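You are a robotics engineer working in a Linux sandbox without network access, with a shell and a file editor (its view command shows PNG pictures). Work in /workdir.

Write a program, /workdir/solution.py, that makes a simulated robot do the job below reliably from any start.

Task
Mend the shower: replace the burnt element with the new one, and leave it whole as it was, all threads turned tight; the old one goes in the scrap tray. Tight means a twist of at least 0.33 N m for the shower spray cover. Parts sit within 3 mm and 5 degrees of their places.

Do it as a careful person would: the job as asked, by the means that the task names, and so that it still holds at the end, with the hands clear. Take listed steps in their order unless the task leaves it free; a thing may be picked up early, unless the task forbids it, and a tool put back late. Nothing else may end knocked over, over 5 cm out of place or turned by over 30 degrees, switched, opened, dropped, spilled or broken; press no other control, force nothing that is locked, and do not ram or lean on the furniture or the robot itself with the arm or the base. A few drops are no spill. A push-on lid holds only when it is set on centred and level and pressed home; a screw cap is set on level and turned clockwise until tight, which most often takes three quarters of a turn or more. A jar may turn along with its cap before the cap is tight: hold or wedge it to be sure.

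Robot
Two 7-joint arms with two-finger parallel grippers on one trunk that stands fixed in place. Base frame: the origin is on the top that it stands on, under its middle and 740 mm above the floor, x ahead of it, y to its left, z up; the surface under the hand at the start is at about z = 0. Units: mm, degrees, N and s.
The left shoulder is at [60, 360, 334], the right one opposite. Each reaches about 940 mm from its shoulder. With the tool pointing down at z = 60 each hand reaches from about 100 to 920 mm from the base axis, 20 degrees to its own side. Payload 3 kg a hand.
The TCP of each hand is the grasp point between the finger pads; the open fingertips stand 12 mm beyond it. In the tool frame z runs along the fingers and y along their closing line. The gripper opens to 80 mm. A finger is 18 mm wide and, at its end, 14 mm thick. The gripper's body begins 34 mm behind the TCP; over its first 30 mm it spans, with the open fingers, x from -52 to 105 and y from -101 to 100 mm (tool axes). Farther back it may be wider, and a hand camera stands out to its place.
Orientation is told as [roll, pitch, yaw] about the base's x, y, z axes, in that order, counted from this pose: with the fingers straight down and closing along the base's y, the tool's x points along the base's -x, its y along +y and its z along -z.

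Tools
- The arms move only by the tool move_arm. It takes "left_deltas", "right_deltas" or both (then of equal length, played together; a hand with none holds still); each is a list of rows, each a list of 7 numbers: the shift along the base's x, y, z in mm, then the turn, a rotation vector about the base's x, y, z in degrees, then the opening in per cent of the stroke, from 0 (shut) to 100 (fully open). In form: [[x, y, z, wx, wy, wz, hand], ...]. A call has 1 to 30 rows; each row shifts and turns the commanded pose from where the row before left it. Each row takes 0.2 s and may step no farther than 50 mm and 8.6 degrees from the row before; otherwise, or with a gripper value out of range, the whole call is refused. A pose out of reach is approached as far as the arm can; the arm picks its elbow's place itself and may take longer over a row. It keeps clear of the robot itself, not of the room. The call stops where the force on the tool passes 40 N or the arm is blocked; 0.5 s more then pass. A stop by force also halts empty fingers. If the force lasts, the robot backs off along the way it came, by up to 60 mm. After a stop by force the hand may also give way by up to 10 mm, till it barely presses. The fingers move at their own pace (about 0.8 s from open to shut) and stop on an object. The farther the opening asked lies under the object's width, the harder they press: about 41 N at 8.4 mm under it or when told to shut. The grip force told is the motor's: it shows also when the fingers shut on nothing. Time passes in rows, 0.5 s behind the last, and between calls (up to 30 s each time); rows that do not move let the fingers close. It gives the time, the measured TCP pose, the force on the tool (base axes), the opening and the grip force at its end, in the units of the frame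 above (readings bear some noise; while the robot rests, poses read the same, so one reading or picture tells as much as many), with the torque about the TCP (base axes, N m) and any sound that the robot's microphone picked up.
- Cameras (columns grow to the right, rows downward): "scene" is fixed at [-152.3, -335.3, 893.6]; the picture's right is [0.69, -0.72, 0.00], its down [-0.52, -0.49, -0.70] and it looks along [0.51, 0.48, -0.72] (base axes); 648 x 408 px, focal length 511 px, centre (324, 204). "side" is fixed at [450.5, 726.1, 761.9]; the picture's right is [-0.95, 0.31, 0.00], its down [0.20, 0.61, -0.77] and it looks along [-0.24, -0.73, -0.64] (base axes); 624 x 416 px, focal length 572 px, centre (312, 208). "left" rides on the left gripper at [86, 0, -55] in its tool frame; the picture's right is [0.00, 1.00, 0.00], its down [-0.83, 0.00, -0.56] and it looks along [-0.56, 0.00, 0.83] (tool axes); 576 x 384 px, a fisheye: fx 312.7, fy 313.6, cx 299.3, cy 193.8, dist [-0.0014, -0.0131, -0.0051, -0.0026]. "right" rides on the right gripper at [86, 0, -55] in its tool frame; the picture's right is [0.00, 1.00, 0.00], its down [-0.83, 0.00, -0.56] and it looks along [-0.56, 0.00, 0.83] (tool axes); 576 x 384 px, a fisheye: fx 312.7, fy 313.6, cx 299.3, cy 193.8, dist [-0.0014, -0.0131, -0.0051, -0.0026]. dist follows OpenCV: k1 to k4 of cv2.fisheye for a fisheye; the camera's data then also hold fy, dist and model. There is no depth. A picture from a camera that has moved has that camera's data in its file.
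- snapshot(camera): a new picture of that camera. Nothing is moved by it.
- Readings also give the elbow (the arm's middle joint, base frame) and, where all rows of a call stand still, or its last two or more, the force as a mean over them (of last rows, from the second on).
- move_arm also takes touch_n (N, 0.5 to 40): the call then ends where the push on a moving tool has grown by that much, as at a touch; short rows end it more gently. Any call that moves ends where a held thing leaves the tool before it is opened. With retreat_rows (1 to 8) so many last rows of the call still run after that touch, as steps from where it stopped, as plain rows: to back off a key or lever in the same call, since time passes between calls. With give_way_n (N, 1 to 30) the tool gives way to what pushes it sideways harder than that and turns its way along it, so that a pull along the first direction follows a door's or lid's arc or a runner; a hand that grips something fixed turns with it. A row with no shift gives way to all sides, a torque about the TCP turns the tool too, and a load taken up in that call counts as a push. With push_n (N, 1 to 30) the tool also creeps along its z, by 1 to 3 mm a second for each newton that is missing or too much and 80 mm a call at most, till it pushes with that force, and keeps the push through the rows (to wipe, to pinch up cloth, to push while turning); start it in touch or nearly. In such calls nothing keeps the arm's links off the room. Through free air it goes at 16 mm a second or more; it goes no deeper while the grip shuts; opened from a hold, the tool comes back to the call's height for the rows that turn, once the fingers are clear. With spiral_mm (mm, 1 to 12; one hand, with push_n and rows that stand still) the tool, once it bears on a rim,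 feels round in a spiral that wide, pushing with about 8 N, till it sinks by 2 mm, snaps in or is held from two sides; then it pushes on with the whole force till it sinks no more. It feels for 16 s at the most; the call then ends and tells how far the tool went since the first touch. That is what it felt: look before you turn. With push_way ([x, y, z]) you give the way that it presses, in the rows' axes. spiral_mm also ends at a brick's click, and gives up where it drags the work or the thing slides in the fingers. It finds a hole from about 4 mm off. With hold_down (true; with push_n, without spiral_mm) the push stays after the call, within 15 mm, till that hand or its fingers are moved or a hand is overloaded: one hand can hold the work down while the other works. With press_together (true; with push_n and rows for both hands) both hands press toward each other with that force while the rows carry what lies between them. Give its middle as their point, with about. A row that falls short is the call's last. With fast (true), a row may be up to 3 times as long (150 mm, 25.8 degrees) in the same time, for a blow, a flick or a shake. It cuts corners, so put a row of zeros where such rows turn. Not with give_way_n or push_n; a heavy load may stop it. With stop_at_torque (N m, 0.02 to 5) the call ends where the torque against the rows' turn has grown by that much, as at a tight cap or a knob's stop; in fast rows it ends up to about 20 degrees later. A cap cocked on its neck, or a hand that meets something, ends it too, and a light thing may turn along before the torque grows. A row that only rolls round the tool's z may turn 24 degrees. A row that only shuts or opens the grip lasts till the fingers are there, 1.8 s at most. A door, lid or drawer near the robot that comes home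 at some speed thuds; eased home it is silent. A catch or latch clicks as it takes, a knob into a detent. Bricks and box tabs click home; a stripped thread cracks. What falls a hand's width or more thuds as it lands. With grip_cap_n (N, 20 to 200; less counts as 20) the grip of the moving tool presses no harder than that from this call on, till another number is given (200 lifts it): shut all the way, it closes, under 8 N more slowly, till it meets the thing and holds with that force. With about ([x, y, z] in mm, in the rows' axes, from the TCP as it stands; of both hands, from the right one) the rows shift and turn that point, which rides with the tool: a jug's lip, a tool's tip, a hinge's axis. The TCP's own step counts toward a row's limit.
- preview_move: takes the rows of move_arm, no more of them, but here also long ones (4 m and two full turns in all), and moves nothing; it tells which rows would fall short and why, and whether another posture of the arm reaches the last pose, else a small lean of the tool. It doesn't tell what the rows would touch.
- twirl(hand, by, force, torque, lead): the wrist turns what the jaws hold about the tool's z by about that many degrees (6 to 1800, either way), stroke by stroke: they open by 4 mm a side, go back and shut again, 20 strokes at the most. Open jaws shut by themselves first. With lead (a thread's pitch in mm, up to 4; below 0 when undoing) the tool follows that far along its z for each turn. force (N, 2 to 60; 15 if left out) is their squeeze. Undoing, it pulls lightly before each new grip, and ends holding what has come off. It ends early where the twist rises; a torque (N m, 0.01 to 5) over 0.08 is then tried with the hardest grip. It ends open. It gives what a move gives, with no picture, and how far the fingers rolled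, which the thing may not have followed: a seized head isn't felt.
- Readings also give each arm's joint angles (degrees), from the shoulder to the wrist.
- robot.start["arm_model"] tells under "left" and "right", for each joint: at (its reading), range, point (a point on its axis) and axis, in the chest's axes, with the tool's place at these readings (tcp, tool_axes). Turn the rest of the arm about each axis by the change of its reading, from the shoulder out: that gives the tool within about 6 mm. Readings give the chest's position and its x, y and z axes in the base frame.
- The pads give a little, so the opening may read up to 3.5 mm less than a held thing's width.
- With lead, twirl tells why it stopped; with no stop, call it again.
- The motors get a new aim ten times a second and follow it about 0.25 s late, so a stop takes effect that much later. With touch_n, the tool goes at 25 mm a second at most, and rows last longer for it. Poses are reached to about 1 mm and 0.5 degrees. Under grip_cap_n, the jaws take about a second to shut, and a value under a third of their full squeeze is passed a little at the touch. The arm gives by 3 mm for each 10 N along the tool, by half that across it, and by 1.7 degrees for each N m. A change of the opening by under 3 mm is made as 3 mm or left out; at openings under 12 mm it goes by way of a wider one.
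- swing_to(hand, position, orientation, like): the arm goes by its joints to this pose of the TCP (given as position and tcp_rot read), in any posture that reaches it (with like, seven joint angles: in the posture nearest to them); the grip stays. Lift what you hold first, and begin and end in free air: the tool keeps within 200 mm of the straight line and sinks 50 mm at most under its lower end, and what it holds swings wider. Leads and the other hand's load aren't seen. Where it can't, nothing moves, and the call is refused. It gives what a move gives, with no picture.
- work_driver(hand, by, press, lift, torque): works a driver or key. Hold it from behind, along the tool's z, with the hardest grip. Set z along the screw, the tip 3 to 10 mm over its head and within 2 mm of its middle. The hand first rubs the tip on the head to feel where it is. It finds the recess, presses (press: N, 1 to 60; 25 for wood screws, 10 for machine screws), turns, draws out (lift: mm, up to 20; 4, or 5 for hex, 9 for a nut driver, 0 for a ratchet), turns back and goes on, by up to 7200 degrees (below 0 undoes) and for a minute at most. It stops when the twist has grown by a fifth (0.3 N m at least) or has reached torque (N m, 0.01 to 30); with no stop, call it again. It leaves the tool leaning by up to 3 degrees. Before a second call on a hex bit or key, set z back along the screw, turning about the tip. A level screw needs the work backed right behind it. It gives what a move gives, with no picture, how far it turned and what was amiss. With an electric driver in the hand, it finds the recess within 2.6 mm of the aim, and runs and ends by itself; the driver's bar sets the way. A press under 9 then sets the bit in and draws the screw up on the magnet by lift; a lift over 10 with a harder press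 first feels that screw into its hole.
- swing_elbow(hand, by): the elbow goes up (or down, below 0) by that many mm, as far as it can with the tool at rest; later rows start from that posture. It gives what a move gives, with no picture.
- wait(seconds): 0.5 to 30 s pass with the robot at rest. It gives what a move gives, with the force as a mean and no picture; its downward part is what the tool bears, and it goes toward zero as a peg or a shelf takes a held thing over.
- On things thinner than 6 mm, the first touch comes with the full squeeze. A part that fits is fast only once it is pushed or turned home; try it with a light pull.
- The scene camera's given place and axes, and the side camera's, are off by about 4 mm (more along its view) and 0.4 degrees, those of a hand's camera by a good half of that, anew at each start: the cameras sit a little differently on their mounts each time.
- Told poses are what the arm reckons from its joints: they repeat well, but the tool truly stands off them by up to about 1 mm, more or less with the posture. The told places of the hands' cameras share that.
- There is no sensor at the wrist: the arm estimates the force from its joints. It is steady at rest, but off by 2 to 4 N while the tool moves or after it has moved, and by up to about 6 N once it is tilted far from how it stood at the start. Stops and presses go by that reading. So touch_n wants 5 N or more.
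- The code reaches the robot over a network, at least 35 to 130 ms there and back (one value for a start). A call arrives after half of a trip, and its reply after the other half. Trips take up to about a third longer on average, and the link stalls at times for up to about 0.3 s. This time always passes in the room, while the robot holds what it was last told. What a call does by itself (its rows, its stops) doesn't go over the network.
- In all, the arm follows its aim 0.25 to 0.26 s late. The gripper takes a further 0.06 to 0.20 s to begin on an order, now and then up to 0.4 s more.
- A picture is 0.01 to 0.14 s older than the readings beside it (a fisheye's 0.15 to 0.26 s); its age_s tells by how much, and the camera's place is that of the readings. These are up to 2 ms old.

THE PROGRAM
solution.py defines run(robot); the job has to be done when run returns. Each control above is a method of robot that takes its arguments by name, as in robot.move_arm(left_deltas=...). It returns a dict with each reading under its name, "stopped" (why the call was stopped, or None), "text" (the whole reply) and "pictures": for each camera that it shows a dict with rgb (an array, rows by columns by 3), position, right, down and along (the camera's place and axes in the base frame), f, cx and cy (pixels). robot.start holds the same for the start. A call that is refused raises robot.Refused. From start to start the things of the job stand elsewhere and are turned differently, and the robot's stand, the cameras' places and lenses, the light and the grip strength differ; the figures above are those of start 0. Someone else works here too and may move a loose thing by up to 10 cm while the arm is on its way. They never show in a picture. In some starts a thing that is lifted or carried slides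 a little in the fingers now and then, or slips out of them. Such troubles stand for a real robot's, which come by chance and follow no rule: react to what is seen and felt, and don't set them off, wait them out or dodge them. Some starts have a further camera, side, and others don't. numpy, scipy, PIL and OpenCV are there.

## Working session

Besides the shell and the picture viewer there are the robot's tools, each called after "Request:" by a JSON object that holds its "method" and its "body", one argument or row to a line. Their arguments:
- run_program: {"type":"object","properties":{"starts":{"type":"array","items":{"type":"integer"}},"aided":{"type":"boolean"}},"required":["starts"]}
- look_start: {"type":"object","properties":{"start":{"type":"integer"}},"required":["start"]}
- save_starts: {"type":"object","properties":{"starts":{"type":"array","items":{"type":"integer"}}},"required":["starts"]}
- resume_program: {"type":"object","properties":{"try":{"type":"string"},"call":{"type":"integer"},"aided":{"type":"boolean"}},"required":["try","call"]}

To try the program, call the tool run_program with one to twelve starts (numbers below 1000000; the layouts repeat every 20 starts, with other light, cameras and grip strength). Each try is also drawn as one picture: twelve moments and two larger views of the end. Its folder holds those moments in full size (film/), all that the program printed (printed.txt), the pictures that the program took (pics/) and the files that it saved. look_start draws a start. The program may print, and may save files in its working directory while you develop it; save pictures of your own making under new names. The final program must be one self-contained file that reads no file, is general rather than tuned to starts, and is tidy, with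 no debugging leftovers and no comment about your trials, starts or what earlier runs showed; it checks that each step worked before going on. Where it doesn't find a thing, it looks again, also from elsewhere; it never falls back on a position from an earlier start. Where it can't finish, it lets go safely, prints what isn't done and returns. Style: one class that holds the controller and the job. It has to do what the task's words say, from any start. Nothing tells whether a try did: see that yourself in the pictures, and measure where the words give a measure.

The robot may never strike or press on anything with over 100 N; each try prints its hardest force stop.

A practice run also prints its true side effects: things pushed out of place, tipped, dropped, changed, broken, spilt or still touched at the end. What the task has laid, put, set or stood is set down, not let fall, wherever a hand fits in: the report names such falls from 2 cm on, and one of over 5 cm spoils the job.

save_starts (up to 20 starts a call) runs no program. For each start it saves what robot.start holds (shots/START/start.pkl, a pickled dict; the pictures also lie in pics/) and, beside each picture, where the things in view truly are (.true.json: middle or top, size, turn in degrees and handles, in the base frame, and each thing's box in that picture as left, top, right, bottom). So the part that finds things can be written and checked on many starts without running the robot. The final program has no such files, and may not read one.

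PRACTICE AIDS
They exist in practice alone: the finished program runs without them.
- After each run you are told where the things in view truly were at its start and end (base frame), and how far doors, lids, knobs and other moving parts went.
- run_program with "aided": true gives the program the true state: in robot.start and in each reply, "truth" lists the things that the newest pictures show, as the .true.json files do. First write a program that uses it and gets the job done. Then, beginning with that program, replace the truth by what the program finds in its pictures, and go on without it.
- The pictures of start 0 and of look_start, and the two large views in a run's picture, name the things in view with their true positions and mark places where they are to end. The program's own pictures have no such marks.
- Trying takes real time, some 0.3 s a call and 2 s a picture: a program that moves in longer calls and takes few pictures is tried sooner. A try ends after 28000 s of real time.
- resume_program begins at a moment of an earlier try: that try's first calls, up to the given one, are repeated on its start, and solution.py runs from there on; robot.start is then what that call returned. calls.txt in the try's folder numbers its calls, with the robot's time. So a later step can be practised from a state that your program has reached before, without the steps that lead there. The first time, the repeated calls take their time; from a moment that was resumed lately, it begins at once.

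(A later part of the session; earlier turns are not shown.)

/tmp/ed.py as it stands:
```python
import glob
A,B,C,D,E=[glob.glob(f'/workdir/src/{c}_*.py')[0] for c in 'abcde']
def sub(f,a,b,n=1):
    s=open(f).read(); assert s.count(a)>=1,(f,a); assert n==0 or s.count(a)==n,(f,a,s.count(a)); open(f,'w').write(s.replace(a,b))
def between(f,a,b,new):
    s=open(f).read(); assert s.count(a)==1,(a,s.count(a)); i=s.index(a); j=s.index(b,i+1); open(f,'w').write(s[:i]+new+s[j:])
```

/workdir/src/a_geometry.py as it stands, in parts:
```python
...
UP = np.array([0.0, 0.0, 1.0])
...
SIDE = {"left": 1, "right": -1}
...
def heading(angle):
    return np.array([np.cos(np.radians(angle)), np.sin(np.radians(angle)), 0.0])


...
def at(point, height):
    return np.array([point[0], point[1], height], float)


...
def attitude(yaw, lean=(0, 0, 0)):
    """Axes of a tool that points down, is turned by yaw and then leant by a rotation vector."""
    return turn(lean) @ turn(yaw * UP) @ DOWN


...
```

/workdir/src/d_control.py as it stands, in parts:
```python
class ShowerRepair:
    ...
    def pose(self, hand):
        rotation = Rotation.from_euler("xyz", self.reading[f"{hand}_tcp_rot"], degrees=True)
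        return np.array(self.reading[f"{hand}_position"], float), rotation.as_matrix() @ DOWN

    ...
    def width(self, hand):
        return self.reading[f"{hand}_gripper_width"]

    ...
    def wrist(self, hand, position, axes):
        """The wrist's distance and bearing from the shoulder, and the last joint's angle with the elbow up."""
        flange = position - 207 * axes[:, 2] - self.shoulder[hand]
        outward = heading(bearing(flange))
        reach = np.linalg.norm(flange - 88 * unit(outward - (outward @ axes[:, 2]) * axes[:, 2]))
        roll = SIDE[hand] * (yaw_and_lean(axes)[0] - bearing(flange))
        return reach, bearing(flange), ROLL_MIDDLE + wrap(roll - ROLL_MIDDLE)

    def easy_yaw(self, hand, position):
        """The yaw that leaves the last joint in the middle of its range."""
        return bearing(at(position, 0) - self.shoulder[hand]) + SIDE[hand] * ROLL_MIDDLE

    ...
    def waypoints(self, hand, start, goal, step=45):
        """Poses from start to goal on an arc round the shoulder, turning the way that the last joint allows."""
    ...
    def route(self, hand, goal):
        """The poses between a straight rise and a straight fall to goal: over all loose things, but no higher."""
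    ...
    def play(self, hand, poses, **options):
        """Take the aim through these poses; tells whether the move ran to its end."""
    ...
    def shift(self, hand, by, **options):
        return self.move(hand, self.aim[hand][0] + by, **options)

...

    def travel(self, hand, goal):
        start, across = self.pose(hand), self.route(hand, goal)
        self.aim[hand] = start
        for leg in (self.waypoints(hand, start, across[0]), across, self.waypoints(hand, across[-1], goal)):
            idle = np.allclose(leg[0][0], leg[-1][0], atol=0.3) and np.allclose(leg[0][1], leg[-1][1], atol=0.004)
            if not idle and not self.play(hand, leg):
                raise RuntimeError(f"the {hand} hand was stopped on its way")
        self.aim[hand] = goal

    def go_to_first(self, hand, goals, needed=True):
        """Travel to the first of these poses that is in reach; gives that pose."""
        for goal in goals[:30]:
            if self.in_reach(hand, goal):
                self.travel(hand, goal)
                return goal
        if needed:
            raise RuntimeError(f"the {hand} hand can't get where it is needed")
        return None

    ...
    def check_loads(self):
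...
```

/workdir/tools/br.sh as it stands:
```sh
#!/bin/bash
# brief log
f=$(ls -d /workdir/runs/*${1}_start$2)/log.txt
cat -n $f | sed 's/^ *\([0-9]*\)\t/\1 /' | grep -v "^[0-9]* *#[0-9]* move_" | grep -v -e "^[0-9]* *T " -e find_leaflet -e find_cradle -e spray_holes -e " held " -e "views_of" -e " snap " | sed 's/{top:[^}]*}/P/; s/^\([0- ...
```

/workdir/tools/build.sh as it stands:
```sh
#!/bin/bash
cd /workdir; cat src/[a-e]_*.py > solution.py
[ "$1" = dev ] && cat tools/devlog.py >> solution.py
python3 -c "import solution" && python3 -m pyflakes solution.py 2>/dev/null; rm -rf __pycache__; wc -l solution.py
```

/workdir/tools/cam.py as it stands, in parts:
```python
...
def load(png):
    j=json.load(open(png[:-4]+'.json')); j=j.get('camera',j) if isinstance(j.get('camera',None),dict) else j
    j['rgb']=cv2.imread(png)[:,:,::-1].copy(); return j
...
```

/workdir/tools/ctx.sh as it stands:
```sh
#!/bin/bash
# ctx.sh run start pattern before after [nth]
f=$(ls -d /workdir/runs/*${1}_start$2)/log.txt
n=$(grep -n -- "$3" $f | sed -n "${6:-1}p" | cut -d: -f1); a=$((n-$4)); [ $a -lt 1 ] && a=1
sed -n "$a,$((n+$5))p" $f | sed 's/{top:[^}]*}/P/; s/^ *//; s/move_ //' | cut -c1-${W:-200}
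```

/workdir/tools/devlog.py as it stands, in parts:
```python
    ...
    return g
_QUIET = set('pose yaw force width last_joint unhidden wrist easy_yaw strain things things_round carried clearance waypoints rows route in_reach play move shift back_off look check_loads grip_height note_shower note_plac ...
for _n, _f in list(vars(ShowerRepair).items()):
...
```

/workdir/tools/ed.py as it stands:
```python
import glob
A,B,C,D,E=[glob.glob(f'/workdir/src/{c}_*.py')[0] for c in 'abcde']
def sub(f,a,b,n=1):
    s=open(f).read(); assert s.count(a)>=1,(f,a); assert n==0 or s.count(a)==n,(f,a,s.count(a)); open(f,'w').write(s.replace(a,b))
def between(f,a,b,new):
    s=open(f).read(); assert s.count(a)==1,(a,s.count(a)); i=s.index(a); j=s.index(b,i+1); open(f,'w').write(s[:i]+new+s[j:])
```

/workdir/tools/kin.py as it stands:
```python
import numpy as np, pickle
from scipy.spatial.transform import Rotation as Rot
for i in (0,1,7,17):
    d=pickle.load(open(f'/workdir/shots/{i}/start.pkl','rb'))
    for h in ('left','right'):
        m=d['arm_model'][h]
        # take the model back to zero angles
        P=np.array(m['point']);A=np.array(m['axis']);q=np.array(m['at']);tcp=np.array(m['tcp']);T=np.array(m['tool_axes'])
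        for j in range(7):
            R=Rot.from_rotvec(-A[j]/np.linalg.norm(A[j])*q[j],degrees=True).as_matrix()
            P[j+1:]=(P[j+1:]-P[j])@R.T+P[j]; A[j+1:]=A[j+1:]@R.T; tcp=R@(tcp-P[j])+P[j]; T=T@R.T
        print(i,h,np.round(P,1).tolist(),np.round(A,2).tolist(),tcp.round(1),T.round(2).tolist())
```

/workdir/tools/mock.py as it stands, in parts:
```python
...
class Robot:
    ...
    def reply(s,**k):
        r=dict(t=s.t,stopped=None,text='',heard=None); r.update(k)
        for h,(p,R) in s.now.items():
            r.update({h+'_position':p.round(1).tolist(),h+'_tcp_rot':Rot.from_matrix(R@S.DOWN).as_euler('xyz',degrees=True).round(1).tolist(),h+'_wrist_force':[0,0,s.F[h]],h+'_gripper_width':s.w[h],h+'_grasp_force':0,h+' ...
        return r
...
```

View /workdir/v/show.png

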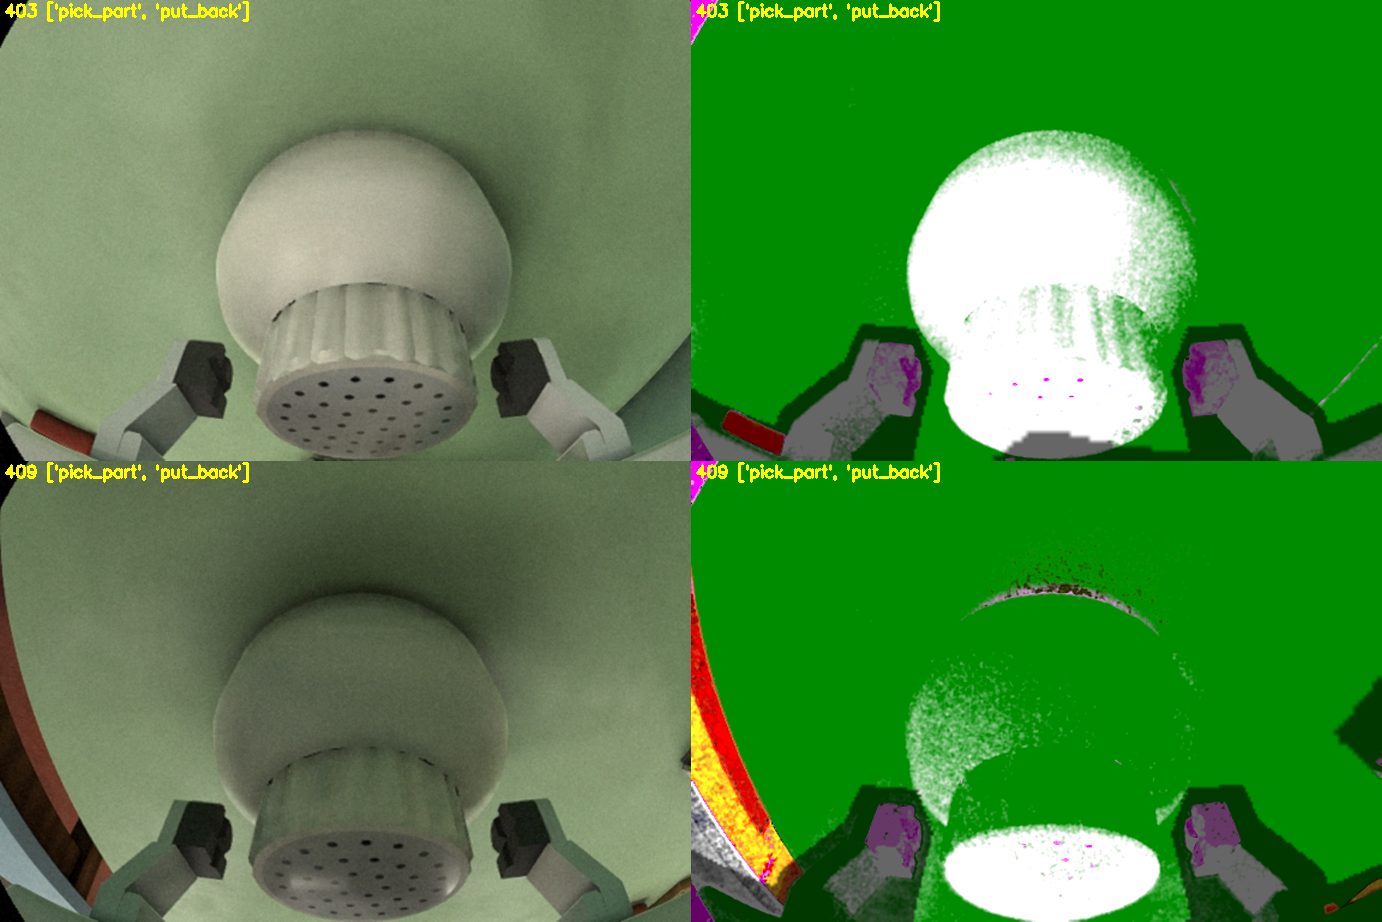

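```bash
cd /workdir; cat exp/e16.py | head -40; python3 - <<'E'
import pickle,numpy as np
np.set_printoptions(precision=1,suppress=True,linewidth=200)
d=pickle.load(open('shots/0/start.pkl','rb'))
for h in ('left','right'):
    m=d['arm_model'][h]; print(h,{k:np.array(v) for k,v in m.items()})
print([k for k in d if k!='pictures']); print(d['text'][:1500])
E
python3 tools/kin.py | head -2
```

```text
def run(robot):
    d=Dev(robot); h='right'; sh=d.show; quiet=lambda *a:None
    N=['cover']
    d.go(h,g=100,hold=3); d.go(h,[275,0,146],[0,0,d.e[h][2]-90],hold=2)
    d.last=robot.swing_elbow(hand=h,by=200); print(d.last['text']); d.sync(h)
    d.go(h,[275,0,146],[0,0,d.e[h][2]],hold=2)
    d.snap(h); d.truth(N)
    for k in range(2):
        d.last=robot.twirl(hand=h,by=400,force=30,torque=0.45,lead=2); print(d.last['text']); d.sync(h)
        d.snap(h); d.truth(N)
    d.go(h,g=0,hold=3)
    for j in range(10):
        d.go(h,e=d.e[h]-[0,0,2],rstep=22,hold=3); d.snap(h); d.truth(N)
left {'at': array([  4. ,   2.8,   4. , 109.7,  -0.2,  67.5,   8.1]), 'range': array([[-164.,  164.],
       [ -99.,   99.],
       [-164.,  164.],
       [   6.,  174.],
       [-164.,  164.],
       [ -33.,  179.],
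       [-209.,  119.]]), 'point': array([[ 60. , 360. ,   0. ],
       [ 60. , 360. ,   0. ],
       [ 75.4, 358.9, 315.7],
       [157. , 347.4, 311.6],
       [539.6, 293.4, 241.2],
       [539.6, 293.4, 241.2],
       [626.7, 281. , 134.2]]), 'axis': array([[ 0. ,  0. , -1. ],
       [ 0.1,  1. ,  0. ],
       [-0. ,  0. , -1. ],
       [ 0.1,  1. , -0. ],
       [-0.9,  0.1,  0.4],
       [ 0.1,  1. , -0. ],
       [-0. ,  0. ,  1. ]]), 'slides': array([False, False, False, False, False, False, False]), 'tcp': array([626.7, 281. ,  34.2]), 'tool_axes': array([[-1., -0., -0.],
       [-0.,  1., -0.],
       [ 0., -0., -1.]])}
right {'at': array([ 7.9,  8.2,  5.5, 92.7, -0.8, 79.2, 13.4]), 'range': array([[-164.,  164.],
       [ -99.,   99.],
       [-164.,  164.],
       [   6.,  174.],
       [-164.,  164.],
       [ -33.,  179.],
       [-209.,  119.]]), 'point': array([[  60. , -360. ,    0. ],
       [  60. , -360. ,    0. ],
       [ 104.5, -353.8,  312.8],
       [ 183.9, -334.9,  301.2],
       [ 566.1, -244.9,  310.4],
       [ 566.1, -244.9,  310.4],
       [ 651.7, -224.5,  203.3]]), 'axis': array([[ 0. ,  0. ,  1. ],
       [-0.1,  1. ,  0. ],
       [ 0.1,  0. ,  1. ],
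       [-0.2,  1. ,  0. ],
       [ 1. ,  0.2, -0.2],
       [-0.2,  1. , -0. ],
       [-0. , -0. , -1. ]]), 'slides': array([False, False, False, False, False, False, False]), 'tcp': array([ 651.7, -224.5,  103.3]), 'tool_axes': array([[-1., -0.,  0.],
       [-0.,  1., -0.],
       [-0., -0., -1.]])}
['stopped', 'text', 't', 'left_position', 'left_tcp_rot', 'left_wrist_force', 'left_ft_torque', 'left_gripper_width', 'left_grasp_force', 'left_joint angles', 'left_elbow', 'right_position', 'right_tcp_rot', 'right_wrist_force', 'right_ft_torque', 'right_gripper_width', 'right_grasp_force', 'right_joint angles', 'right_elbow', 'chest position', 'chest axes', 'arm_model']
t: 0.0
left_position: [626.7, 281.0, 368.1]
left_tcp_rot: [0.0, 0.0, 0.0]
left_wrist_force: [0.0, 0.0, 0.0]
left_ft_torque: [0.0, 0.0, 0.0]
left_gripper_width: 80.0
left_grasp_force: 0.0
left_joint angles: [4.0, 2.8, 4.0, 109.7, -0.2, 67.5, 8.1]
left_elbow: [157.1, 347.0, 646.0]
right_position: [651.7, -224.4, 437.2]
right_tcp_rot: [0.0, 0.0, 0.0]
right_wrist_force: [0.0, 0.0, 0.0]
right_ft_torque: [0.0, 0.0, 0.0]
right_gripper_width: 80.0
right_grasp_force: 0.0
right_joint angles: [7.9, 8.2, 5.4, 92.6, -0.8, 79.2, 13.4]
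right_elbow: [184.1, -335.0, 635.1]
chest position: [0.1, 0.1, 333.9]
chest axes: [[1.0, 0.0, 0.0], [0.0, 1.0, 0.0], [0.0, 0.0, 1.0]]
0 left [[60.0, 360.0, 0.0], [60.0, 360.0, 0.0], [60.0, 360.0, 316.1], [142.5, 360.0, 316.0], [60.0, 360.0, 700.0], [60.0, 360.0, 700.0], [-27.9, 360.0, 807.0]] [[0.0, 0.0, -1.0], [0.0, 1.0, 0.0], [-0.0, -0.0, -1.0], [0.0, 1.0, 0.0], [-0.0, 0.0, -1.0], [0.0, 1.0, 0.0], [-0.0, 0.0, -1.0]] [-27.9 360.  907. ] [[1.0, -0.0, -0.0], [0.0, 1.0, 0.0], [0.0, -0.0, 1.0]]
0 right [[60.0, -360.0, 0.0], [60.0, -360.0, 0.0], [60.0, -360.0, 316.0], [142.5, -360.0, 316.1], [60.0, -360.0, 700.1], [60.0, -360.0, 700.1], [-28.0, -360.0, 807.2]] [[0.0, 0.0, 1.0], [0.0, 1.0, 0.0], [0.0, 0.0, 1.0], [0.0, 1.0, 0.0], [0.0, -0.0, 1.0], [0.0, 1.0, 0.0], [0.0, -0.0, 1.0]] [ -28.  -360.   907.2] [[1.0, 0.0, -0.0], [-0.0, 1.0, 0.0], [0.0, -0.0, 1.0]]
```

```bash
cd /workdir; cat > tools/swivel.py <<'E'
import sys,re,glob,numpy as np
from scipy.spatial.transform import Rotation as Rot
P=np.array([[0,0,0],[0,0,0],[0,0,316],[82.5,0,316],[0,0,700],[0,0,700],[-88,0,807.]])
def fk(h,J):
    s=1 if h=='r' else -1
    A=np.array([[0,0,s],[0,1,0],[0,0,s],[0,1,0],[0,0,s],[0,1,0],[0,0,s]],float); Q=P.copy()
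    for j in range(7):
        R=Rot.from_rotvec(A[j]*J[j],degrees=True).as_matrix(); Q[j+1:]=(Q[j+1:]-Q[j])@R.T+Q[j]; A[j+1:]=A[j+1:]@R.T
    return Q
def swivel(h,J):
    Q=fk(h,J); e,w=Q[3],Q[4]; n=w/np.linalg.norm(w); up=np.array([0,0,1.])-n[2]*n; up/=np.linalg.norm(up); left=np.cross(up,n)
    return np.degrees(np.arctan2(e@left,e@up))*(1 if h=='r' else -1), e, np.linalg.norm(w)   # + = inward
def lines(run,s):
    ctx=''
    for l in open(glob.glob(f'/workdir/runs/*{run}_start{s}')[0]+'/log.txt'):
        m=re.match(r'\s*(\w+)\(',l)
        if m and m.group(1) in 'pass_element measure_pins lay_down views_of pick_element over_shower withdraw park pick_part plug_in_element stroke tighten'.split(): ctx=m.group(1)
        m=re.search(r'#(\d+) \w+ ([lr]) n(\d+).* t\d+ (\[[^\]]*\]) (\[[^\]]*\]).* J\[([^\]]*)\]',l)
        if m: yield int(m.group(1)),m.group(2),int(m.group(3)),eval(m.group(4)),eval(m.group(5)),eval(m.group(6)),ctx
if __name__=='__main__':
    run,s,hand=sys.argv[1:4]; a,b=(map(int,sys.argv[4:6]) if len(sys.argv)>4 else (0,9999)); last=99
    for n,h,k,p,e,J,ctx in lines(run,s):
        if h==hand and a<=n<=b:
            sw,el,r=swivel(h,J)
            if abs(sw-last)>4: print(n,ctx,f'n{k}',np.round(p).astype(int).tolist(),np.round(e).astype(int).tolist(),list(J),f'sw {sw:.0f} r {r:.0f}'); last=sw
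E
echo 72; python3 tools/swivel.py 033 72 r 380 470; echo 65;  python3 tools/swivel.py 033 65 l 180 262; echo 73; python3 tools/swivel.py 033 73 r 300 400
```

```text
72
380 withdraw n2 [380, -540, 92] [0, 0, 76] [-24, 2, -5, 162, 1, 16, -106] sw 0 r 281
411 over_shower n2 [337, -489, 94] [0, 0, 16] [10, -7, -41, 172, -19, 14, -28] sw -5 r 224
412 over_shower n19 [174, -1, 179] [0, 0, 118] [70, -13, 3, 160, 1, 34, -46] sw 1 r 292
436 views_of n19 [485, -450, 192] [0, 2, 117] [39, -10, -52, 150, -16, 36, -117] sw -8 r 347
437 views_of n1 [484, -450, 150] [0, 2, 117] [42, 0, -54, 151, -4, 28, -126] sw -0 r 341
441 views_of n17 [500, -480, 107] [0, 0, -10] [48, 21, -58, 144, 38, 30, -32] sw 18 r 379
449 views_of n12 [499, -479, 59] [0, 0, -100] [52, 38, -58, 140, 64, 36, 42] sw 32 r 400
457 over_shower n28 [244, -19, 226] [0, 0, 90] [164, 72, -106, 150, 67, 82, -77] sw 72 r 347
460 park n19 [501, -481, 245] [0, 0, 30] [83, 43, -102, 139, 49, 63, -80] sw 44 r 405
464 park n3 [501, -481, 60] [0, 0, 30] [57, 45, -64, 138, 70, 43, -92] sw 40 r 410
65
183 views_of n21 [339, 3, 129] [0, 22, -10] [84, 16, -36, 133, 27, 56, 18] sw 9 r 435
187 views_of n3 [318, 75, 156] [0, 22, -10] [83, 0, -40, 146, 15, 54, 22] sw -0 r 368
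195 pick_element n2 [280, 20, 68] [-3, -6, -89] [81, 13, -18, 154, 43, 14, -67] sw 4 r 325
202 lay_down n12 [420, -223, 107] [0, 0, 0] [87, 46, -34, 94, 32, 50, 40] sw 24 r 600
215 views_of n30 [493, 530, 354] [0, 0, -9] [44, -31, -58, 131, -28, 70, -8] sw -30 r 445
216 views_of n4 [430, 590, 394] [0, 0, -10] [34, -42, -53, 130, -33, 79, -14] sw -42 r 450
240 pass_element n23 [421, -38, 237] [-80, 0, 0] [130, -86, -93, 149, 30, -10, -30] sw -86 r 352
241 pass_element n2 [422, -97, 227] [-80, 0, 0] [142, -91, -94, 142, 28, -16, -30] sw -90 r 389
252 measure_pins n10 [420, -127, 221] [-43, -76, -46] [148, -86, -104, 139, -13, -18, -72] sw -83 r 405
255 measure_pins n20 [421, -128, 221] [-45, 76, 44] [148, -97, -91, 136, 42, -19, 34] sw -97 r 420
261 over_shower n25 [350, -118, 189] [-44, 14, 16] [164, -40, -102, 143, 40, -15, 25] sw -39 r 384
73
300 views_of n1 [352, -522, 137] [0, 2, 145] [18, -20, -57, 167, -39, 27, -147] sw -17 r 252
303 views_of n6 [381, -540, 92] [0, 0, 106] [37, 6, -62, 161, 20, 17, -149] sw 5 r 286
305 views_of n7 [381, -540, 47] [0, 0, 106] [16, 17, -34, 157, 48, 13, -171] sw 10 r 309
310 views_of n12 [380, -541, 47] [0, 0, 16] [33, 24, -49, 155, 63, 20, -90] sw 19 r 320
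315 over_shower n25 [274, 100, 205] [0, 0, 110] [147, 33, -84, 132, 42, 52, -74] sw 33 r 440
347 views_of n14 [429, -269, 190] [0, 2, 110] [139, 26, -119, 157, 32, 41, -119] sw 23 r 309
348 views_of n3 [429, -270, 94] [0, 2, 110] [83, 9, -64, 159, 19, 18, -108] sw 8 r 297
352 views_of n19 [440, -300, 92] [0, 0, -36] [95, 30, -75, 153, 61, 34, 3] sw 29 r 331
368 over_shower n2 [439, -300, 94] [0, 0, 54] [93, 23, -73, 155, 52, 28, -82] sw 22 r 320
369 over_shower n16 [274, 100, 178] [0, 0, 110] [142, 33, -78, 132, 44, 50, -76] sw 32 r 440
393 views_of n20 [512, -244, 273] [-3, 1, 110] [129, 24, -116, 140, 28, 51, -117] sw 23 r 400
397 withdraw n13 [429, -590, 395] [0, 0, 10] [93, 34, -134, 131, 25, 75, -63] sw 30 r 445
399 views_of n9 [533, -473, 150] [0, 2, 10] [54, 20, -65, 137, 29, 40, -43] sw 18 r 415
```

```bash
cd /workdir; python3 - <<'E'
import sys; sys.path.insert(0,'tools'); from swivel import *
import os
for d in sorted(glob.glob('runs/029_*')+glob.glob('runs/033_*')):
    run,s=os.path.basename(d).split('_start'); L=list(lines(run,s)); out=[]
    for h in 'lr':
        X=[(swivel(h,J)[0],n,ctx,J) for n,hh,k,p,e,J,ctx in L if hh==h]
        lo,hi=min(X,key=lambda x:x[0]),max(X,key=lambda x:x[0]); j1=max(abs(x[3][0]) for x in X); j3=max(abs(x[3][2]) for x in X)
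        out.append(f'{h}: {lo[0]:.0f} {lo[2][:7]} .. {hi[0]:.0f} {hi[2][:7]} J1 {j1} J3 {j3} J4 {max(x[3][3] for x in X)}')
    ps=[(round(swivel(h,J)[0]),J) for n,h,k,p,e,J,ctx in L if ctx=='pass_element' and abs(abs(e[0])-80)<2 and abs(e[1])<2]
    print(run,s,' | '.join(out),ps[-1:] )
E
```

```text
029 40 l: -13 views_o .. 11 measure J1 60 J3 30 J4 160 | r: -26 views_o .. 12 over_sh J1 58 J3 67 J4 153 [(-6, (20, 13, 26, 137, 126, 55, -69))]
029 42 l: -16 lay_dow .. 10  J1 61 J3 36 J4 154 | r: -19 lay_dow .. 58 stroke J1 164 J3 136 J4 166 [(-5, (24, 16, 20, 132, 122, 56, -65))]
029 45 l: -28 views_o .. 33 views_o J1 144 J3 146 J4 159 | r: -8 views_o .. 22 views_o J1 60 J3 38 J4 166 [(4, (56, 16, -14, 133, 125, 62, -61))]
029 46 l: -19 views_o .. 23 views_o J1 62 J3 47 J4 166 | r: -21 views_o .. 10 views_o J1 80 J3 50 J4 163 [(2, (51, 16, -8, 133, 124, 61, -62))]
029 47 l: -12 views_o .. 11  J1 57 J3 40 J4 168 | r: -41 withdra .. 51 views_o J1 99 J3 152 J4 160 []
029 50 l: -19 views_o .. 26 measure J1 67 J3 47 J4 164 | r: -50 lay_dow .. 20 views_o J1 71 J3 68 J4 166 [(-13, (-5, 16, 55, 141, 130, 50, -76))]
029 52 l: -29 withdra .. 18 views_o J1 70 J3 56 J4 157 | r: -66 views_o .. 24 views_o J1 130 J3 121 J4 166 []
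029 53 l: -16 views_o .. 29 views_o J1 59 J3 110 J4 166 | r: -48 views_o .. 15 views_o J1 117 J3 56 J4 161 []
029 54 l: -22 views_o .. 12 views_o J1 70 J3 47 J4 164 | r: -12 views_o .. 24 views_o J1 66 J3 52 J4 169 [(1, (67, 3, -16, 143, 131, 55, -64))]
029 55 l: -92 measure .. 11 pick_el J1 164 J3 124 J4 162 | r: -20 views_o .. 13 views_o J1 59 J3 36 J4 169 [(-88, (149, -89, -101, 145, -1, -24, -4))]
029 56 l: -30 pick_el .. 21 measure J1 60 J3 47 J4 161 | r: -14 views_o .. 12 over_sh J1 58 J3 68 J4 161 [(-3, (34, 12, 13, 137, 127, 57, -67))]
029 57 l: -28 views_o .. 19 views_o J1 106 J3 52 J4 158 | r: -26 views_o .. 53 views_o J1 68 J3 49 J4 170 [(1, (45, 15, -2, 133, 124, 60, -63))]
033 62 l: -16 pick_el .. 12 measure J1 59 J3 44 J4 153 | r: -44 views_o .. 58 stroke J1 164 J3 151 J4 166 [(-5, (26, 16, 17, 132, 122, 56, -66))]
033 65 l: -97 measure .. 24 lay_dow J1 164 J3 104 J4 159 | r: -9 views_o .. 23 views_o J1 61 J3 42 J4 166 [(-91, (147, -92, -94, 138, 26, -18, -30))]
033 67 l: -42 measure .. 10  J1 134 J3 140 J4 174 | r: -14 views_o .. 58 stroke J1 164 J3 150 J4 159 [(-3, (32, 16, 11, 132, 123, 58, -64))]
033 72 l: -17 views_o .. 18 views_o J1 70 J3 45 J4 165 | r: -19 lay_dow .. 72 over_sh J1 164 J3 124 J4 172 [(-4, (30, 13, 17, 137, 127, 57, -68))]
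033 73 l: -25 views_o .. 28 views_o J1 53 J3 52 J4 165 | r: -31 withdra .. 46 stroke J1 147 J3 134 J4 167 [(1, (58, 5, -15, 133, 119, 55, -53))]
033 74 l: -42 withdra .. 12 withdra J1 146 J3 127 J4 164 | r: -25 measure .. 22 views_o J1 141 J3 138 J4 172 [(0, (58, 3, -8, 143, 131, 55, -64))]
033 77 l: -31 withdra .. 28 views_o J1 110 J3 83 J4 156 | r: -48 measure .. 68 views_o J1 140 J3 124 J4 169 [(3, (55, 16, -12, 133, 125, 63, -62))]
033 78 l: -30 pick_el .. 24 measure J1 61 J3 50 J4 158 | r: -92 measure .. 15 over_sh J1 134 J3 122 J4 159 [(-84, (-32, 86, 77, 140, -11, -18, 7))]
```

```bash
cd /workdir; cat > exp/elbow.py <<'E'
def body(job):
    h = job.fitter
    def show(tag, r=None):
        if r: job.reading = r
        r = job.reading
        print(tag, 't', round(r['t'], 1), r[h + '_position'], r[h + '_tcp_rot'], 'J', [round(j) for j in r[h + '_joint angles']], 'E', r[h + '_elbow'], r['stopped'], [l for l in r['text'].split('\n') if not l.startswith(('left_', 'right_', 'chest', 't:'))])
        job.aim[h] = job.pose(h)
    show('start')
    show('up', job.robot.swing_elbow(hand=h, by=400))
    show('up again', job.robot.swing_elbow(hand=h, by=400))
    job.opening[h] = 0 if job.width(h) < 70 else 80
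    job.shift(h, 150 * UP); show('lift')
    show('up', job.robot.swing_elbow(hand=h, by=400))
    for goal in ((at(job.axis, 260), attitude(job.easy_yaw(h, job.axis) - 60)), (job.shoulder[h] + [370, SIDE[h] * 230, 60], attitude(0))):
        try: job.travel(h, goal)
        except RuntimeError as e: print(e)
        show('travel')
        show('up', job.robot.swing_elbow(hand=h, by=400))
    like = [-SIDE[h] * 32 * (1 if h == 'left' else -1) * 1.0, 0, 0, 130, 0, 65, -45]
    like[0] = -32
    show('swing_to', job.robot.swing_to(hand=h, position=job.reading[h + '_position'], orientation=job.reading[h + '_tcp_rot'], like=like))
E
python3 tools/resume.py 033 72 455 exp/elbow.py; grep -n "^ *45[3-7]" runs/033_start72/calls.txt | cut -c1-150
```

```text
1620 solution.py
right 0.30000000000001137 ['left', 'right', 'trunk', 'body', 'stack', 'leaflet', 'plate', 'cheeks', 'pipe', 'wires', 'left wire', 'right wires', 'tray', 'rest', 'studs', 'burnt element']
453:453 718.0 s move_arm
454:454 718.0 s snapshot
455:455 719.7 s move_arm
456:456 722.1 s move_arm
457:457 727.7 s move_arm
```

Request:
{"method": "resume_program", "body": {
  "try": "033_start72",
  "call": 455,
  "aided": true
}}

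```text
start 72: the program ran to its end; ended at 741 s after 9 calls; force stops 0; side effects: pe cover is still touched; picture: runs/034_start72/film.png
truly, at the start (base frame, mm): new element middle [56.0, -147.0, 12.0], turned -57.0 degrees; shower spray cover middle [175.0, 0.0, 121.0], turned -90.0 degrees; scrap top [160.0, 185.0, 4.0], turned -90.0 degrees; electric shower leaflet middle [514.0, -91.0, 133.0], turned -98.0 degrees
truly, at the end (base frame, mm): red shower seal middle [175.0, 0.0, 113.0], turned -89.0 degrees; shower strainer middle [174.0, -1.0, 138.0], turned -91.0 degrees; new element middle [175.0, 0.0, 110.0], turned -89.0 degrees; shower spray cover middle [434.0, -591.0, 369.0], turned 177.0 degrees; burnt element middle [160.0, 195.0, 16.0], turned 117.0 degrees; scrap top [160.0, 185.0, 4.0], turned -90.0 degrees
start t 719.7 [499.7, -479.7, 58.9] [0.0, 0.0, -100.4] J [51, 38, -58, 139, 63, 36, 42] E [259.0, -225.0, 555.1] None ["right joints allow a turn about the tool's z of: [80.0, -340.0]"]
up t 721.9 [499.1, -480.3, 59.2] [0.0, -0.1, -100.4] J [-12, 18, -3, 145, 3, 17, 83] E [230.9, -400.1, 609.1] None ['right hand out of reach, approached as far as the arm can: row 1']
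up again t 722.8 [499.1, -480.3, 59.1] [0.0, -0.1, -100.4] J [-12, 18, -3, 145, 3, 17, 83] E [230.9, -400.1, 609.1] None ['right hand out of reach, approached as far as the arm can: row 1']
lift t 724.9 [499.9, -480.0, 208.9] [-0.1, 0.0, -100.4] J [-10, -4, -5, 144, -1, 40, 86] E [115.0, -376.9, 655.9] None ["right joints allow a turn about the tool's z of: [30.0, -290.0]"]
up t 725.8 [499.8, -480.0, 208.9] [0.0, 0.0, -100.4] J [-10, -5, -5, 144, -1, 40, 86] E [115.0, -376.9, 655.9] None ['right hand out of reach, approached as far as the arm can: row 1']
travel t 730.7 [174.0, -0.2, 260.2] [0.1, -0.1, 57.6] J [49, -26, 24, 155, 14, 50, 4] E [-13.1, -392.9, 650.9] None ["right joints allow a turn about the tool's z of: [140.0, -270.0]"]
up t 732.0 [175.1, -0.3, 259.5] [0.0, 0.0, 57.4] J [68, -24, 5, 155, 3, 49, 13] E [33.1, -407.9, 656.1] None ['right hand out of reach, approached as far as the arm can: row 1']
travel t 737.4 [429.1, -590.3, 394.4] [0.1, -0.1, 0.0] J [18, -31, -43, 132, -21, 74, -14] E [-29.1, -448.1, 636.0] None ["right joints allow a turn about the tool's z of: [150.0, -230.0]"]
up t 738.7 [429.4, -590.1, 394.1] [0.1, 0.0, 0.0] J [-1, -25, -27, 132, -12, 71, -22] E [-7.0, -396.0, 652.0] None ['right hand out of reach, approached as far as the arm can: row 1']
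swing_to t 741.1 [429.8, -590.7, 394.1] [0.1, -0.1, 0.1] J [-32, -22, 0, 132, 0, 70, -32] E [24.9, -339.0, 657.9] None []
t 741.1 calls 9
```

```bash
cd /workdir; python3 - <<'E'
exec(open('/workdir/tools/ed.py').read())
between(D,'    def travel(','    def go_to_first(','''    def raise_elbow(self, hand):
        """Swing the elbow back over the line from shoulder to wrist, from which it strays as the arm moves."""
        aside = heading(self.wrist(hand, *self.pose(hand))[1] + 90)
        if abs((self.reading[f"{hand}_elbow"] - self.shoulder[hand]) @ aside) > 60:
            self.reading = self.robot.swing_elbow(hand=hand, by=400)
            self.check_loads()

    def travel(self, hand, goal):
        self.raise_elbow(hand)
        start, across = self.pose(hand), self.route(hand, goal)
        self.aim[hand] = start
        stretches = [across[first:first + 15] for first in range(0, len(across) - 1, 14)]
        for leg in (self.waypoints(hand, start, across[0]), *stretches, self.waypoints(hand, across[-1], goal)):
            if np.allclose(leg[0][0], leg[-1][0], atol=0.3) and np.allclose(leg[0][1], leg[-1][1], atol=0.004):
                continue
            if not self.play(hand, leg):
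                raise RuntimeError(f"the {hand} hand was stopped on its way")
            self.raise_elbow(hand)
        self.aim[hand] = goal

''')
sub(D,'''        """Travel to the first of these poses that is in reach; gives that pose."""
''','''        """Travel to the first of these poses that is in reach; gives that pose."""
        self.raise_elbow(hand)
''')
E
sed -i 's/ gaps carried / things things_round carried /; s/ stand_by go_to_first/ stand_by go_to_first raise_elbow/' tools/devlog.py
sed -i "s/h+'_grasp_force':0,/h+'_grasp_force':0,h+'_elbow':[60,360*S.SIDE[h],650],/" tools/mock.py
python3 - <<'E'
import re,glob,os,numpy as np
R=[]
for d in sorted(glob.glob('/workdir/runs/02[5-9]_*')+glob.glob('/workdir/runs/033_*')):
    if not os.path.exists(d+'/log.txt'): continue
    L=open(d+'/log.txt').read().split('\n'); T=''
    for i,l in enumerate(L):
        if l.strip().startswith('T '): T=l
        m=re.match(r'\s*find_standing\(<view>, \{top:(\d+).*\}, \[([^\]]*)\]\)',l)
        if m:
            near=np.array(m.group(2).split(),float); name={'154':'spray cover','143':'strainer','140':'heating chamber'}[m.group(1)]
            o=re.search(r'outline \(\[([^\]]*)\], (-?[\d.]+)',L[i+1]); t=re.search(name+r' \[([^\]]*)\] y-?\d+ t(\d+)',T)
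            if not o: continue
            fit=np.array(o.group(1).split(),float); tr=np.array(eval(t.group(1)))[:2] if t else np.full(2,np.nan)
            R.append((name,len(near)==3,float(o.group(2)),np.hypot(*(fit-near[:2])),np.hypot(*(tr-near[:2])),np.hypot(*(tr-fit)),os.path.basename(d)))
for name in ('spray cover','strainer','heating chamber'):
  for close in (False,True):
    X=[r for r in R if r[0]==name and r[1]==close]; ok=[r for r in X if r[4]<6]; mv=[r for r in X if not r[4]<6]
    print(name,'check' if close else 'locate',len(ok),'contrast pct',np.percentile([r[2] for r in ok],[0,5,10,25,50]).round(2),'err max',max(r[5] for r in ok).round(1))
    print('     moved:',[(r[2],round(r[3]),None if np.isnan(r[4]) else round(r[4])) for r in mv])
E
```

```text
spray cover locate 81 contrast pct [0.46 0.49 0.5  0.6  0.71] err max 1.9
     moved: [(0.66, 9, 8), (0.65, 71, 71)]
spray cover check 87 contrast pct [0.22 0.24 0.35 0.41 0.47] err max 2.6
     moved: [(0.03, 16, 71)]
strainer locate 56 contrast pct [0.64 0.67 0.68 0.74 0.8 ] err max 3.0
     moved: [(0.84, 16, 16), (0.85, 12, 12), (0.0, 17, 63), (0.8, 15, 16), (0.86, 16, 14), (0.77, 10, 12), (0.0, 17, 65)]
strainer check 53 contrast pct [0.32 0.45 0.5  0.56 0.62] err max 3.7
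     moved: [(0.0, 18, 63), (0.7, 17, 16), (0.0, 12, 65)]
heating chamber locate 57 contrast pct [0.56 0.59 0.61 0.65 0.74] err max 2.2
     moved: [(0.69, 13, 13), (0.72, 18, 18), (0.73, 18, 18), (0.0, 17, 36), (0.0, 17, None), (0.79, 12, 12), (0.77, 18, 18), (0.73, 18, 17)]
heating chamber check 53 contrast pct [0.39 0.45 0.52 0.56 0.68] err max 2.2
     moved: [(0.2, 12, 18), (0.0, 17, 36), (0.0, 17, 36), (0.1, 22, 22), (0.0, 17, 36), (0.0, 17, 36), (0.0, 17, 37), (0.0, 17, 36), (0.0, 17, 35), (0.0, 17, 37), (0.0, 17, 36), (0.34, 5, 14), (0.88, 11, 12), (0.71, 18, 18), (0.8, 18, 17)]
```

```bash
cd /workdir; W=170 tools/ctx.sh 033 62 'passed its limit' 16 1 | grep -v held; grep -c "passed its limit" runs/02[5-9]*/log.txt | grep -v ":0"; for s in 67 77; do echo == $s;  W=230 tools/ctx.sh 033 $s 'slipped' 6 22 | grep -v "^held burnt"; done
```

```text
set_down(right, <45>, 80)
#99 r n1  t155 [274.8,0.1,178.5] [0.1,0.1,104.0] F[0.6,-1.7,0.7] w47.4 g18.9 J[29,-7,31,152,7,34,-50] 
#100 r n20  t160 [360.2,-539.8,93.3] [-0.2,0.1,13.9] F[1.5,-1.1,1.1] w47.4 g19.7 J[-21,0,-10,165,-1,15,-44] 
#101 r n2  t161 [360.4,-539.6,38.3] [-0.2,0.0,14.0] F[-0.8,-0.7,-0.4] w47.4 g19.3 J[-24,13,-4,163,10,4,-52] 
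touch_down(right, 13.50, 5.50)
approach(right, [360.0 -540.0 16.5], step=3)
#102 r n8 touch_n=9 t163 [360.3,-539.6,16.0] [-0.2,0.0,14.0] F[-0.6,0.0,1.0] w47.4 g18.9 J[-28,19,0,161,11,0,-53] 
approach -> True
press(right, 7.50, 4.50)
#103 r n3  t164 [360.2,-539.5,16.0] [-0.2,0.0,14.0] F[-0.65,-0.08,0.99] w47.4 g19.1 J[-28,19,0,161,11,0,-53] 
#104 r n3  t165 [360.2,-539.5,14.4] [-0.2,0.0,14.0] F[-0.21,-0.44,1.55] w47.4 g19.4 J[-28,19,0,161,11,0,-53] 
#105 r n3  t166 [360.2,-539.5,14.3] [-0.1,0.0,14.0] F[-0.64,-0.34,4.36] w47.4 g18.3 J[-28,19,0,161,11,0,-53] 
#106 r n3  t168 [360.4,-539.8,14.2] [0.0,0.0,14.0] F[-1.85,-0.31,10.31] w47.4 g19.1 J[-28,19,0,161,11,0,-53] 
press -> (9.32, False)
#107 r n1  t168 [360.6,-539.8,14.3] [-0.1,0.0,14.1] F[-0.5,-0.4,4.8] w47.4 g18.7 J[-28,19,0,161,11,0,-53] 
touch_down -> 14.20
#108 r n2  t169 [360.4,-539.7,14.4] [0.0,0.0,14.1] F[-1.09,-0.11,7.0] w79.6 g0.0 J[-28,19,0,161,11,0,-53] {'stopped': 'stopped in row 1 (right hand): the force on the too
#109 r n3  t170 [360.0,-539.9,44.7] [0.0,-0.1,14.1] F[1.5,0.5,0.8] w80.1 g0.1 J[-24,12,-4,163,9,5,-52] 
runs/025_start1/log.txt:2
runs/025_start6/log.txt:1
runs/025_start8/log.txt:1
runs/027_start11/log.txt:1
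runs/029_start46/log.txt:1
runs/029_start55/log.txt:1
runs/029_start56/log.txt:1
== 67
grip(right, 57, 40)
#411 r n3 grip_cap_n=40 t611 [480.1,-479.4,59.0] [0.4,-0.3,-111.0] F[-0.62,1.87,0.76] w56.8 g33.4 J[36,25,-44,145,47,23,62] 
grip -> True
over_shower(212, -255.60)
#412 r n2  t612 [479.4,-479.3,138.8] [0.0,-0.3,-111.1] F[0.5,-0.6,0.1] w35.9 g0.1 J[62,10,-74,149,19,30,82] {'stopped': 'stopped in row 2 (right hand): the held thing left the tool; the commanded pose is now the measured one','sto
held shower spray cover [476.0, -472.0, 34.0] t0
!! RuntimeError: the cover slipped out of the right hand
!! RuntimeError: the cover slipped out of the right hand
!! RuntimeError: the cover slipped out of the right hand
withdraw()
#413 l n2  t613 [429.8,589.4,393.2] [0.0,-0.3,-9.8] F[-1.43,0.33,1.83] w80.1 g0.0 J[34,-41,-53,131,-32,79,-14] 
#414 r n2  t614 [479.7,-479.1,138.9] [0.1,-0.3,-111.0] F[0.14,-1.25,0.21] w22.0 g0.0 J[61,10,-74,149,19,30,82] 
#415 r n3  t615 [479.6,-478.9,166.6] [0.1,-0.2,-111.0] F[-0.7,-1.0,1.4] w22.0 g0.0 J[86,10,-100,149,17,34,83] 
#417 r n16  t619 [429.5,-590.2,394.0] [0.0,-0.2,10.3] F[0.1,0.1,-0.1] w22.0 g0.0 J[107,28,-145,132,16,72,-56] 
screw_on_cover()
put_back(cover)
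sits(cover, False) -> False
pick_part(cover)
locate_part(cover)
views_of(right, [479.4 -479.3 67.0], 150, slant=20)
#419 r n9  t622 [512.2,-472.6,150.2] [-0.4,2.1,10.0] F[-0.9,0.3,1.5] w79.4 g0.1 J[107,-10,-123,142,-17,35,-11] 
#420 r n1  t623 [511.8,-473.4,150.6] [-0.3,2.0,10.0] F[-0.9,0.48,1.63] w79.4 g0.0 J[107,-10,-122,142,-16,35,-12] 
#421 snap right
T new element [275,0,110] y-88 t0; spray cover [476,-472,34] y98 t0; burnt element [266,189,16] y111 t90
views_of -> (<view>)
find_standing(<view>, P, [479.4 -479.3])
outline ([475.7 -471.6], 0.66)
find_standing -> [475.7 -471.6]
locate_part -> [475.7 -471.6]
== 77
lift_off(chamber)
hold_from_above(chamber)
grip(left, 43.50, 20)
#129 l n3 grip_cap_n=20 t200 [274.4,-200.6,132.9] [-0.3,0.1,-114.3] F[0.04,-0.69,-0.64] w43.5 g16.7 J[84,26,-15,116,10,40,-52] 
grip -> True
#130 l n11  t203 [274.1,-199.5,190.0] [-0.3,0.1,-114.4] F[0.7,-0.2,-1.8] w32.6 g0.0 J[84,19,-16,116,7,46,-50] {'stopped': 'stopped in row 10 (left hand): the held thing left the tool; the commanded pose is now the measured one','h
!! RuntimeError: the chamber slipped out of the left hand
!! RuntimeError: the chamber slipped out of the left hand
withdraw()
#131 l n2  t204 [274.1,-199.4,189.8] [-0.3,0.1,-114.4] F[0.66,-0.16,-2.01] w54.4 g0.1 J[84,19,-16,116,7,46,-50] 
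#133 l n1  t205 [274.2,-199.1,220.1] [-0.3,0.1,-114.4] F[-0.4,0.6,-1.3] w54.4 g0.0 J[84,17,-16,115,6,50,-49] 
#134 l n30  t212 [462.4,552.4,382.0] [-0.1,0.1,-16.6] F[-0.8,1.0,-0.1] w54.4 g0.0 J[30,-31,-48,131,-23,72,-23] 
#135 l n2  t213 [430.1,589.9,395.1] [-0.2,-0.3,-9.9] F[0.4,-0.3,-0.4] w54.4 g0.1 J[24,-34,-47,131,-25,75,-21] 
#136 r n2  t214 [429.4,-589.4,394.4] [0.2,0.4,10.0] F[-0.63,0.44,2.03] w22.1 g0.1 J[-39,-22,7,132,2,70,-44] 
take_off(chamber)
feel_top()
over_shower(208.80, -10.00)
#137 l n30  t220 [328.5,-164.7,221.1] [0.0,-0.1,-9.9] F[-1.4,0.1,0.0] w54.4 g0.0 J[74,15,-11,117,4,49,50] 
#138 l n2  t221 [273.4,-199.8,209.7] [0.0,-0.1,-9.9] F[-0.7,1.0,0.0] w54.4 g0.0 J[77,17,-8,115,3,48,57] 
#139 l n1 grip_cap_n=20 t224 [273.6,-199.9,209.2] [0.1,0.3,-9.9] F[-0.87,1.26,-0.03] w0.0 g26.8 J[77,17,-8,115,4,48,57] 
touch_down(left, 192.80, 104.80)
approach(left, [273.9 -200.3 195.8], step=3)
#140 l n5 touch_n=9 t226 [273.6,-200.0,196.0] [0.1,0.3,-9.9] F[-1.2,1.3,0.4] w0.0 g27.1 J[77,18,-8,115,4,47,57] 
approach -> True
press(left, 186.80, 4.50)
#141 l n3  t227 [273.6,-200.0,196.1] [0.1,0.3,-9.9] F[-1.15,1.34,0.37] w0.0 g27.6 J[77,18,-8,115,4,47,57] 
#142 l n3  t228 [273.6,-200.2,194.7] [0.1,0.3,-9.9] F[-1.32,1.2,0.17] w0.0 g26.9 J[77,18,-8,115,4,47,57] 
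#143 l n3  t229 [273.8,-200.4,193.4] [0.1,0.3,-9.9] F[-1.76,0.79,0.35] w0.0 g27.5 J[77,19,-8,115,4,46,57] 
#144 l n3  t231 [273.7,-200.4,192.3] [0.1,0.3,-9.9] F[-1.82,0.6,0.17] w0.0 g26.8 J[77,19,-8,115,4,46,57] 
```

```bash
cd /workdir; for r in "029 46" "029 55" "029 56" "027 11" "025 6" "025 8"; do set -- $r; echo "== $r"; W=330 tools/ctx.sh $1 $2 'passed its limit' 3 0 | grep -v held | sed "s/(the readings are from after the stop); the commanded pose is now the measured one//"; done; W=200 tools/br.sh 033 77 | grep -A32 "slipped" | sed -n 5,34p
```

```text
== 029 46
#370 r n3  t551 [274.3,98.9,154.2] [-0.1,-0.2,109.7] F[0.18,-2.04,0.6] w56.7 g43.6 J[59,10,6,136,-2,34,-44] 
#371 r n3  t552 [275.0,100.1,152.7] [-0.1,-0.1,109.6] F[0.27,-0.03,0.34] w56.4 g41.3 J[59,10,6,136,-2,34,-43] {'stopped': 'stopped in row 3 (right hand): the force on the tool passed its limit at 40 N ','stopped in row 3 (right hand)': 'the force o
== 029 55
#440 l n3  t674 [274.2,-49.7,153.1] [0.4,0.2,-107.5] F[-0.67,1.49,0.25] w57.4 g31.8 J[157,-37,-98,141,-54,48,-8] {'head pan,tilt': [13.0,68.1]}
#441 l n3  t675 [275.1,-49.7,152.5] [0.3,0.2,-107.5] F[5.46,-6.15,-9.09] w57.4 g31.7 J[157,-37,-98,140,-54,48,-8] {'stopped': 'stopped in row 3 (left hand): the force on the tool passed its limit at 40 N ','head pan,tilt': [13.0,68.1],'stopped in r
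== 029 56
#393 r n3  t535 [275.5,0.8,154.1] [0.3,0.2,104.4] F[0.34,0.42,2.32] w56.8 g38.4 J[38,-2,22,152,2,30,-47] {'head pan,tilt': [-5.6,66.3]}
#394 r n3  t536 [274.4,0.5,153.0] [0.0,0.2,104.5] F[-5.83,-6.52,11.44] w56.8 g37.3 J[38,-2,22,152,2,30,-46] {'stopped': 'stopped in row 3 (right hand): the force on the tool passed its limit at 40 N ','head pan,tilt': [-5.6,66.3],'stopped in row 3 
== 027 11
#112 r n3 grip_cap_n=43 t168 [275.0,0.3,151.5] [-0.5,0.1,-40.2] F[-2.31,0.05,0.08] w57.3 g32.9 J[12,-3,48,152,5,30,96] 
grip -> True
roll(right, 283.00, 1.57)
#113 r n13  t170 [275.5,-0.0,151.9] [0.0,0.3,23.5] F[-2.1,-1.0,-0.2] w56.8 g31.5 J[16,-3,44,152,4,30,32] {'stopped': 'stopped in row 5 (right hand): the force on the tool passed its limit at 40 N ','stopped in row 5 (right hand)': 'the force on the
== 025 6
over_shower(155, None)
#124 r n2  t284 [559.5,-239.8,170.8] [-0.2,0.0,58.7] F[0.7,0.3,-1.7] w47.5 g0.0 J[-96,-26,110,132,36,44,-70] 
#125 r n11  t287 [274.5,100.8,170.7] [-0.1,0.3,110.1] F[1.1,-0.3,-0.6] w47.5 g0.1 J[-53,-16,119,135,22,40,-61] {'heard': 'pop'}
#126 r n1  t288 [274.4,100.3,160.5] [0.2,0.1,110.0] F[0.4,0.4,0.1] w47.5 g0.0 J[-55,-18,121,135,25,39,-63] {'stopped': 'stopped in row 1 (right hand): the force on the tool passed its limit at 40 N ','stopped in row 1 (right hand)': 'the force on t
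== 025 8
press -> (6.79, False)
#407 r n2  t616 [275.0,-0.2,153.0] [0.0,0.0,104.4] F[9.9,5.5,-10.9] w56.4 g39.6 J[-2,-5,63,153,9,30,-52] 
twirl(by=1500, force=25, lead=2, torque=0.55)
#408 twirl r n0 by=1500 force=25 lead=2 torque=0.55 t617 [275.1,-0.2,152.8] [0.4,-0.2,104.3] F[-3.5,-0.6,-1.4] w56.4 g24.0 J[-2,-5,63,152,9,30,-52] {'stopped': 'the force on the tool passed its limit at 40 N '}
306    feel_top()
307     over_shower(208.80, -10.00)
311     touch_down(left, 192.80, 104.80)
312      approach(left, [273.9 -200.3 195.8], step=3)
314      approach -> True
315      press(left, 186.80, 4.50)
323      press -> (-0.10, False)
324      approach(left, [273.9 -200.3 107.8], step=3)
327      approach -> False
328      press(left, 98.80, 4.50)
332      press -> (4.67, False)
334     touch_down -> 154.20
336    reach_round(chamber)
337     over_shower(160.20, None)
340     approach(left, [273.9 -200.3 134.2])
342     approach -> True
346    lift_off(chamber)
347     hold_from_above(chamber)
348      grip(left, 43.50, 20)
350      grip -> True
352    park(chamber)
353     set_down(left, <195>, 80)
357      touch_down(left, 47.00, 39.00)
358       approach(left, [540.0 140.0 50.0], step=3)
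360       approach -> True
361       press(left, 41.00, 4.50)
367       press -> (5.92, False)
369      touch_down -> 46.90
372    locate_part(chamber)
380     find_standing(<view>, P, [540.4 139.3])
```

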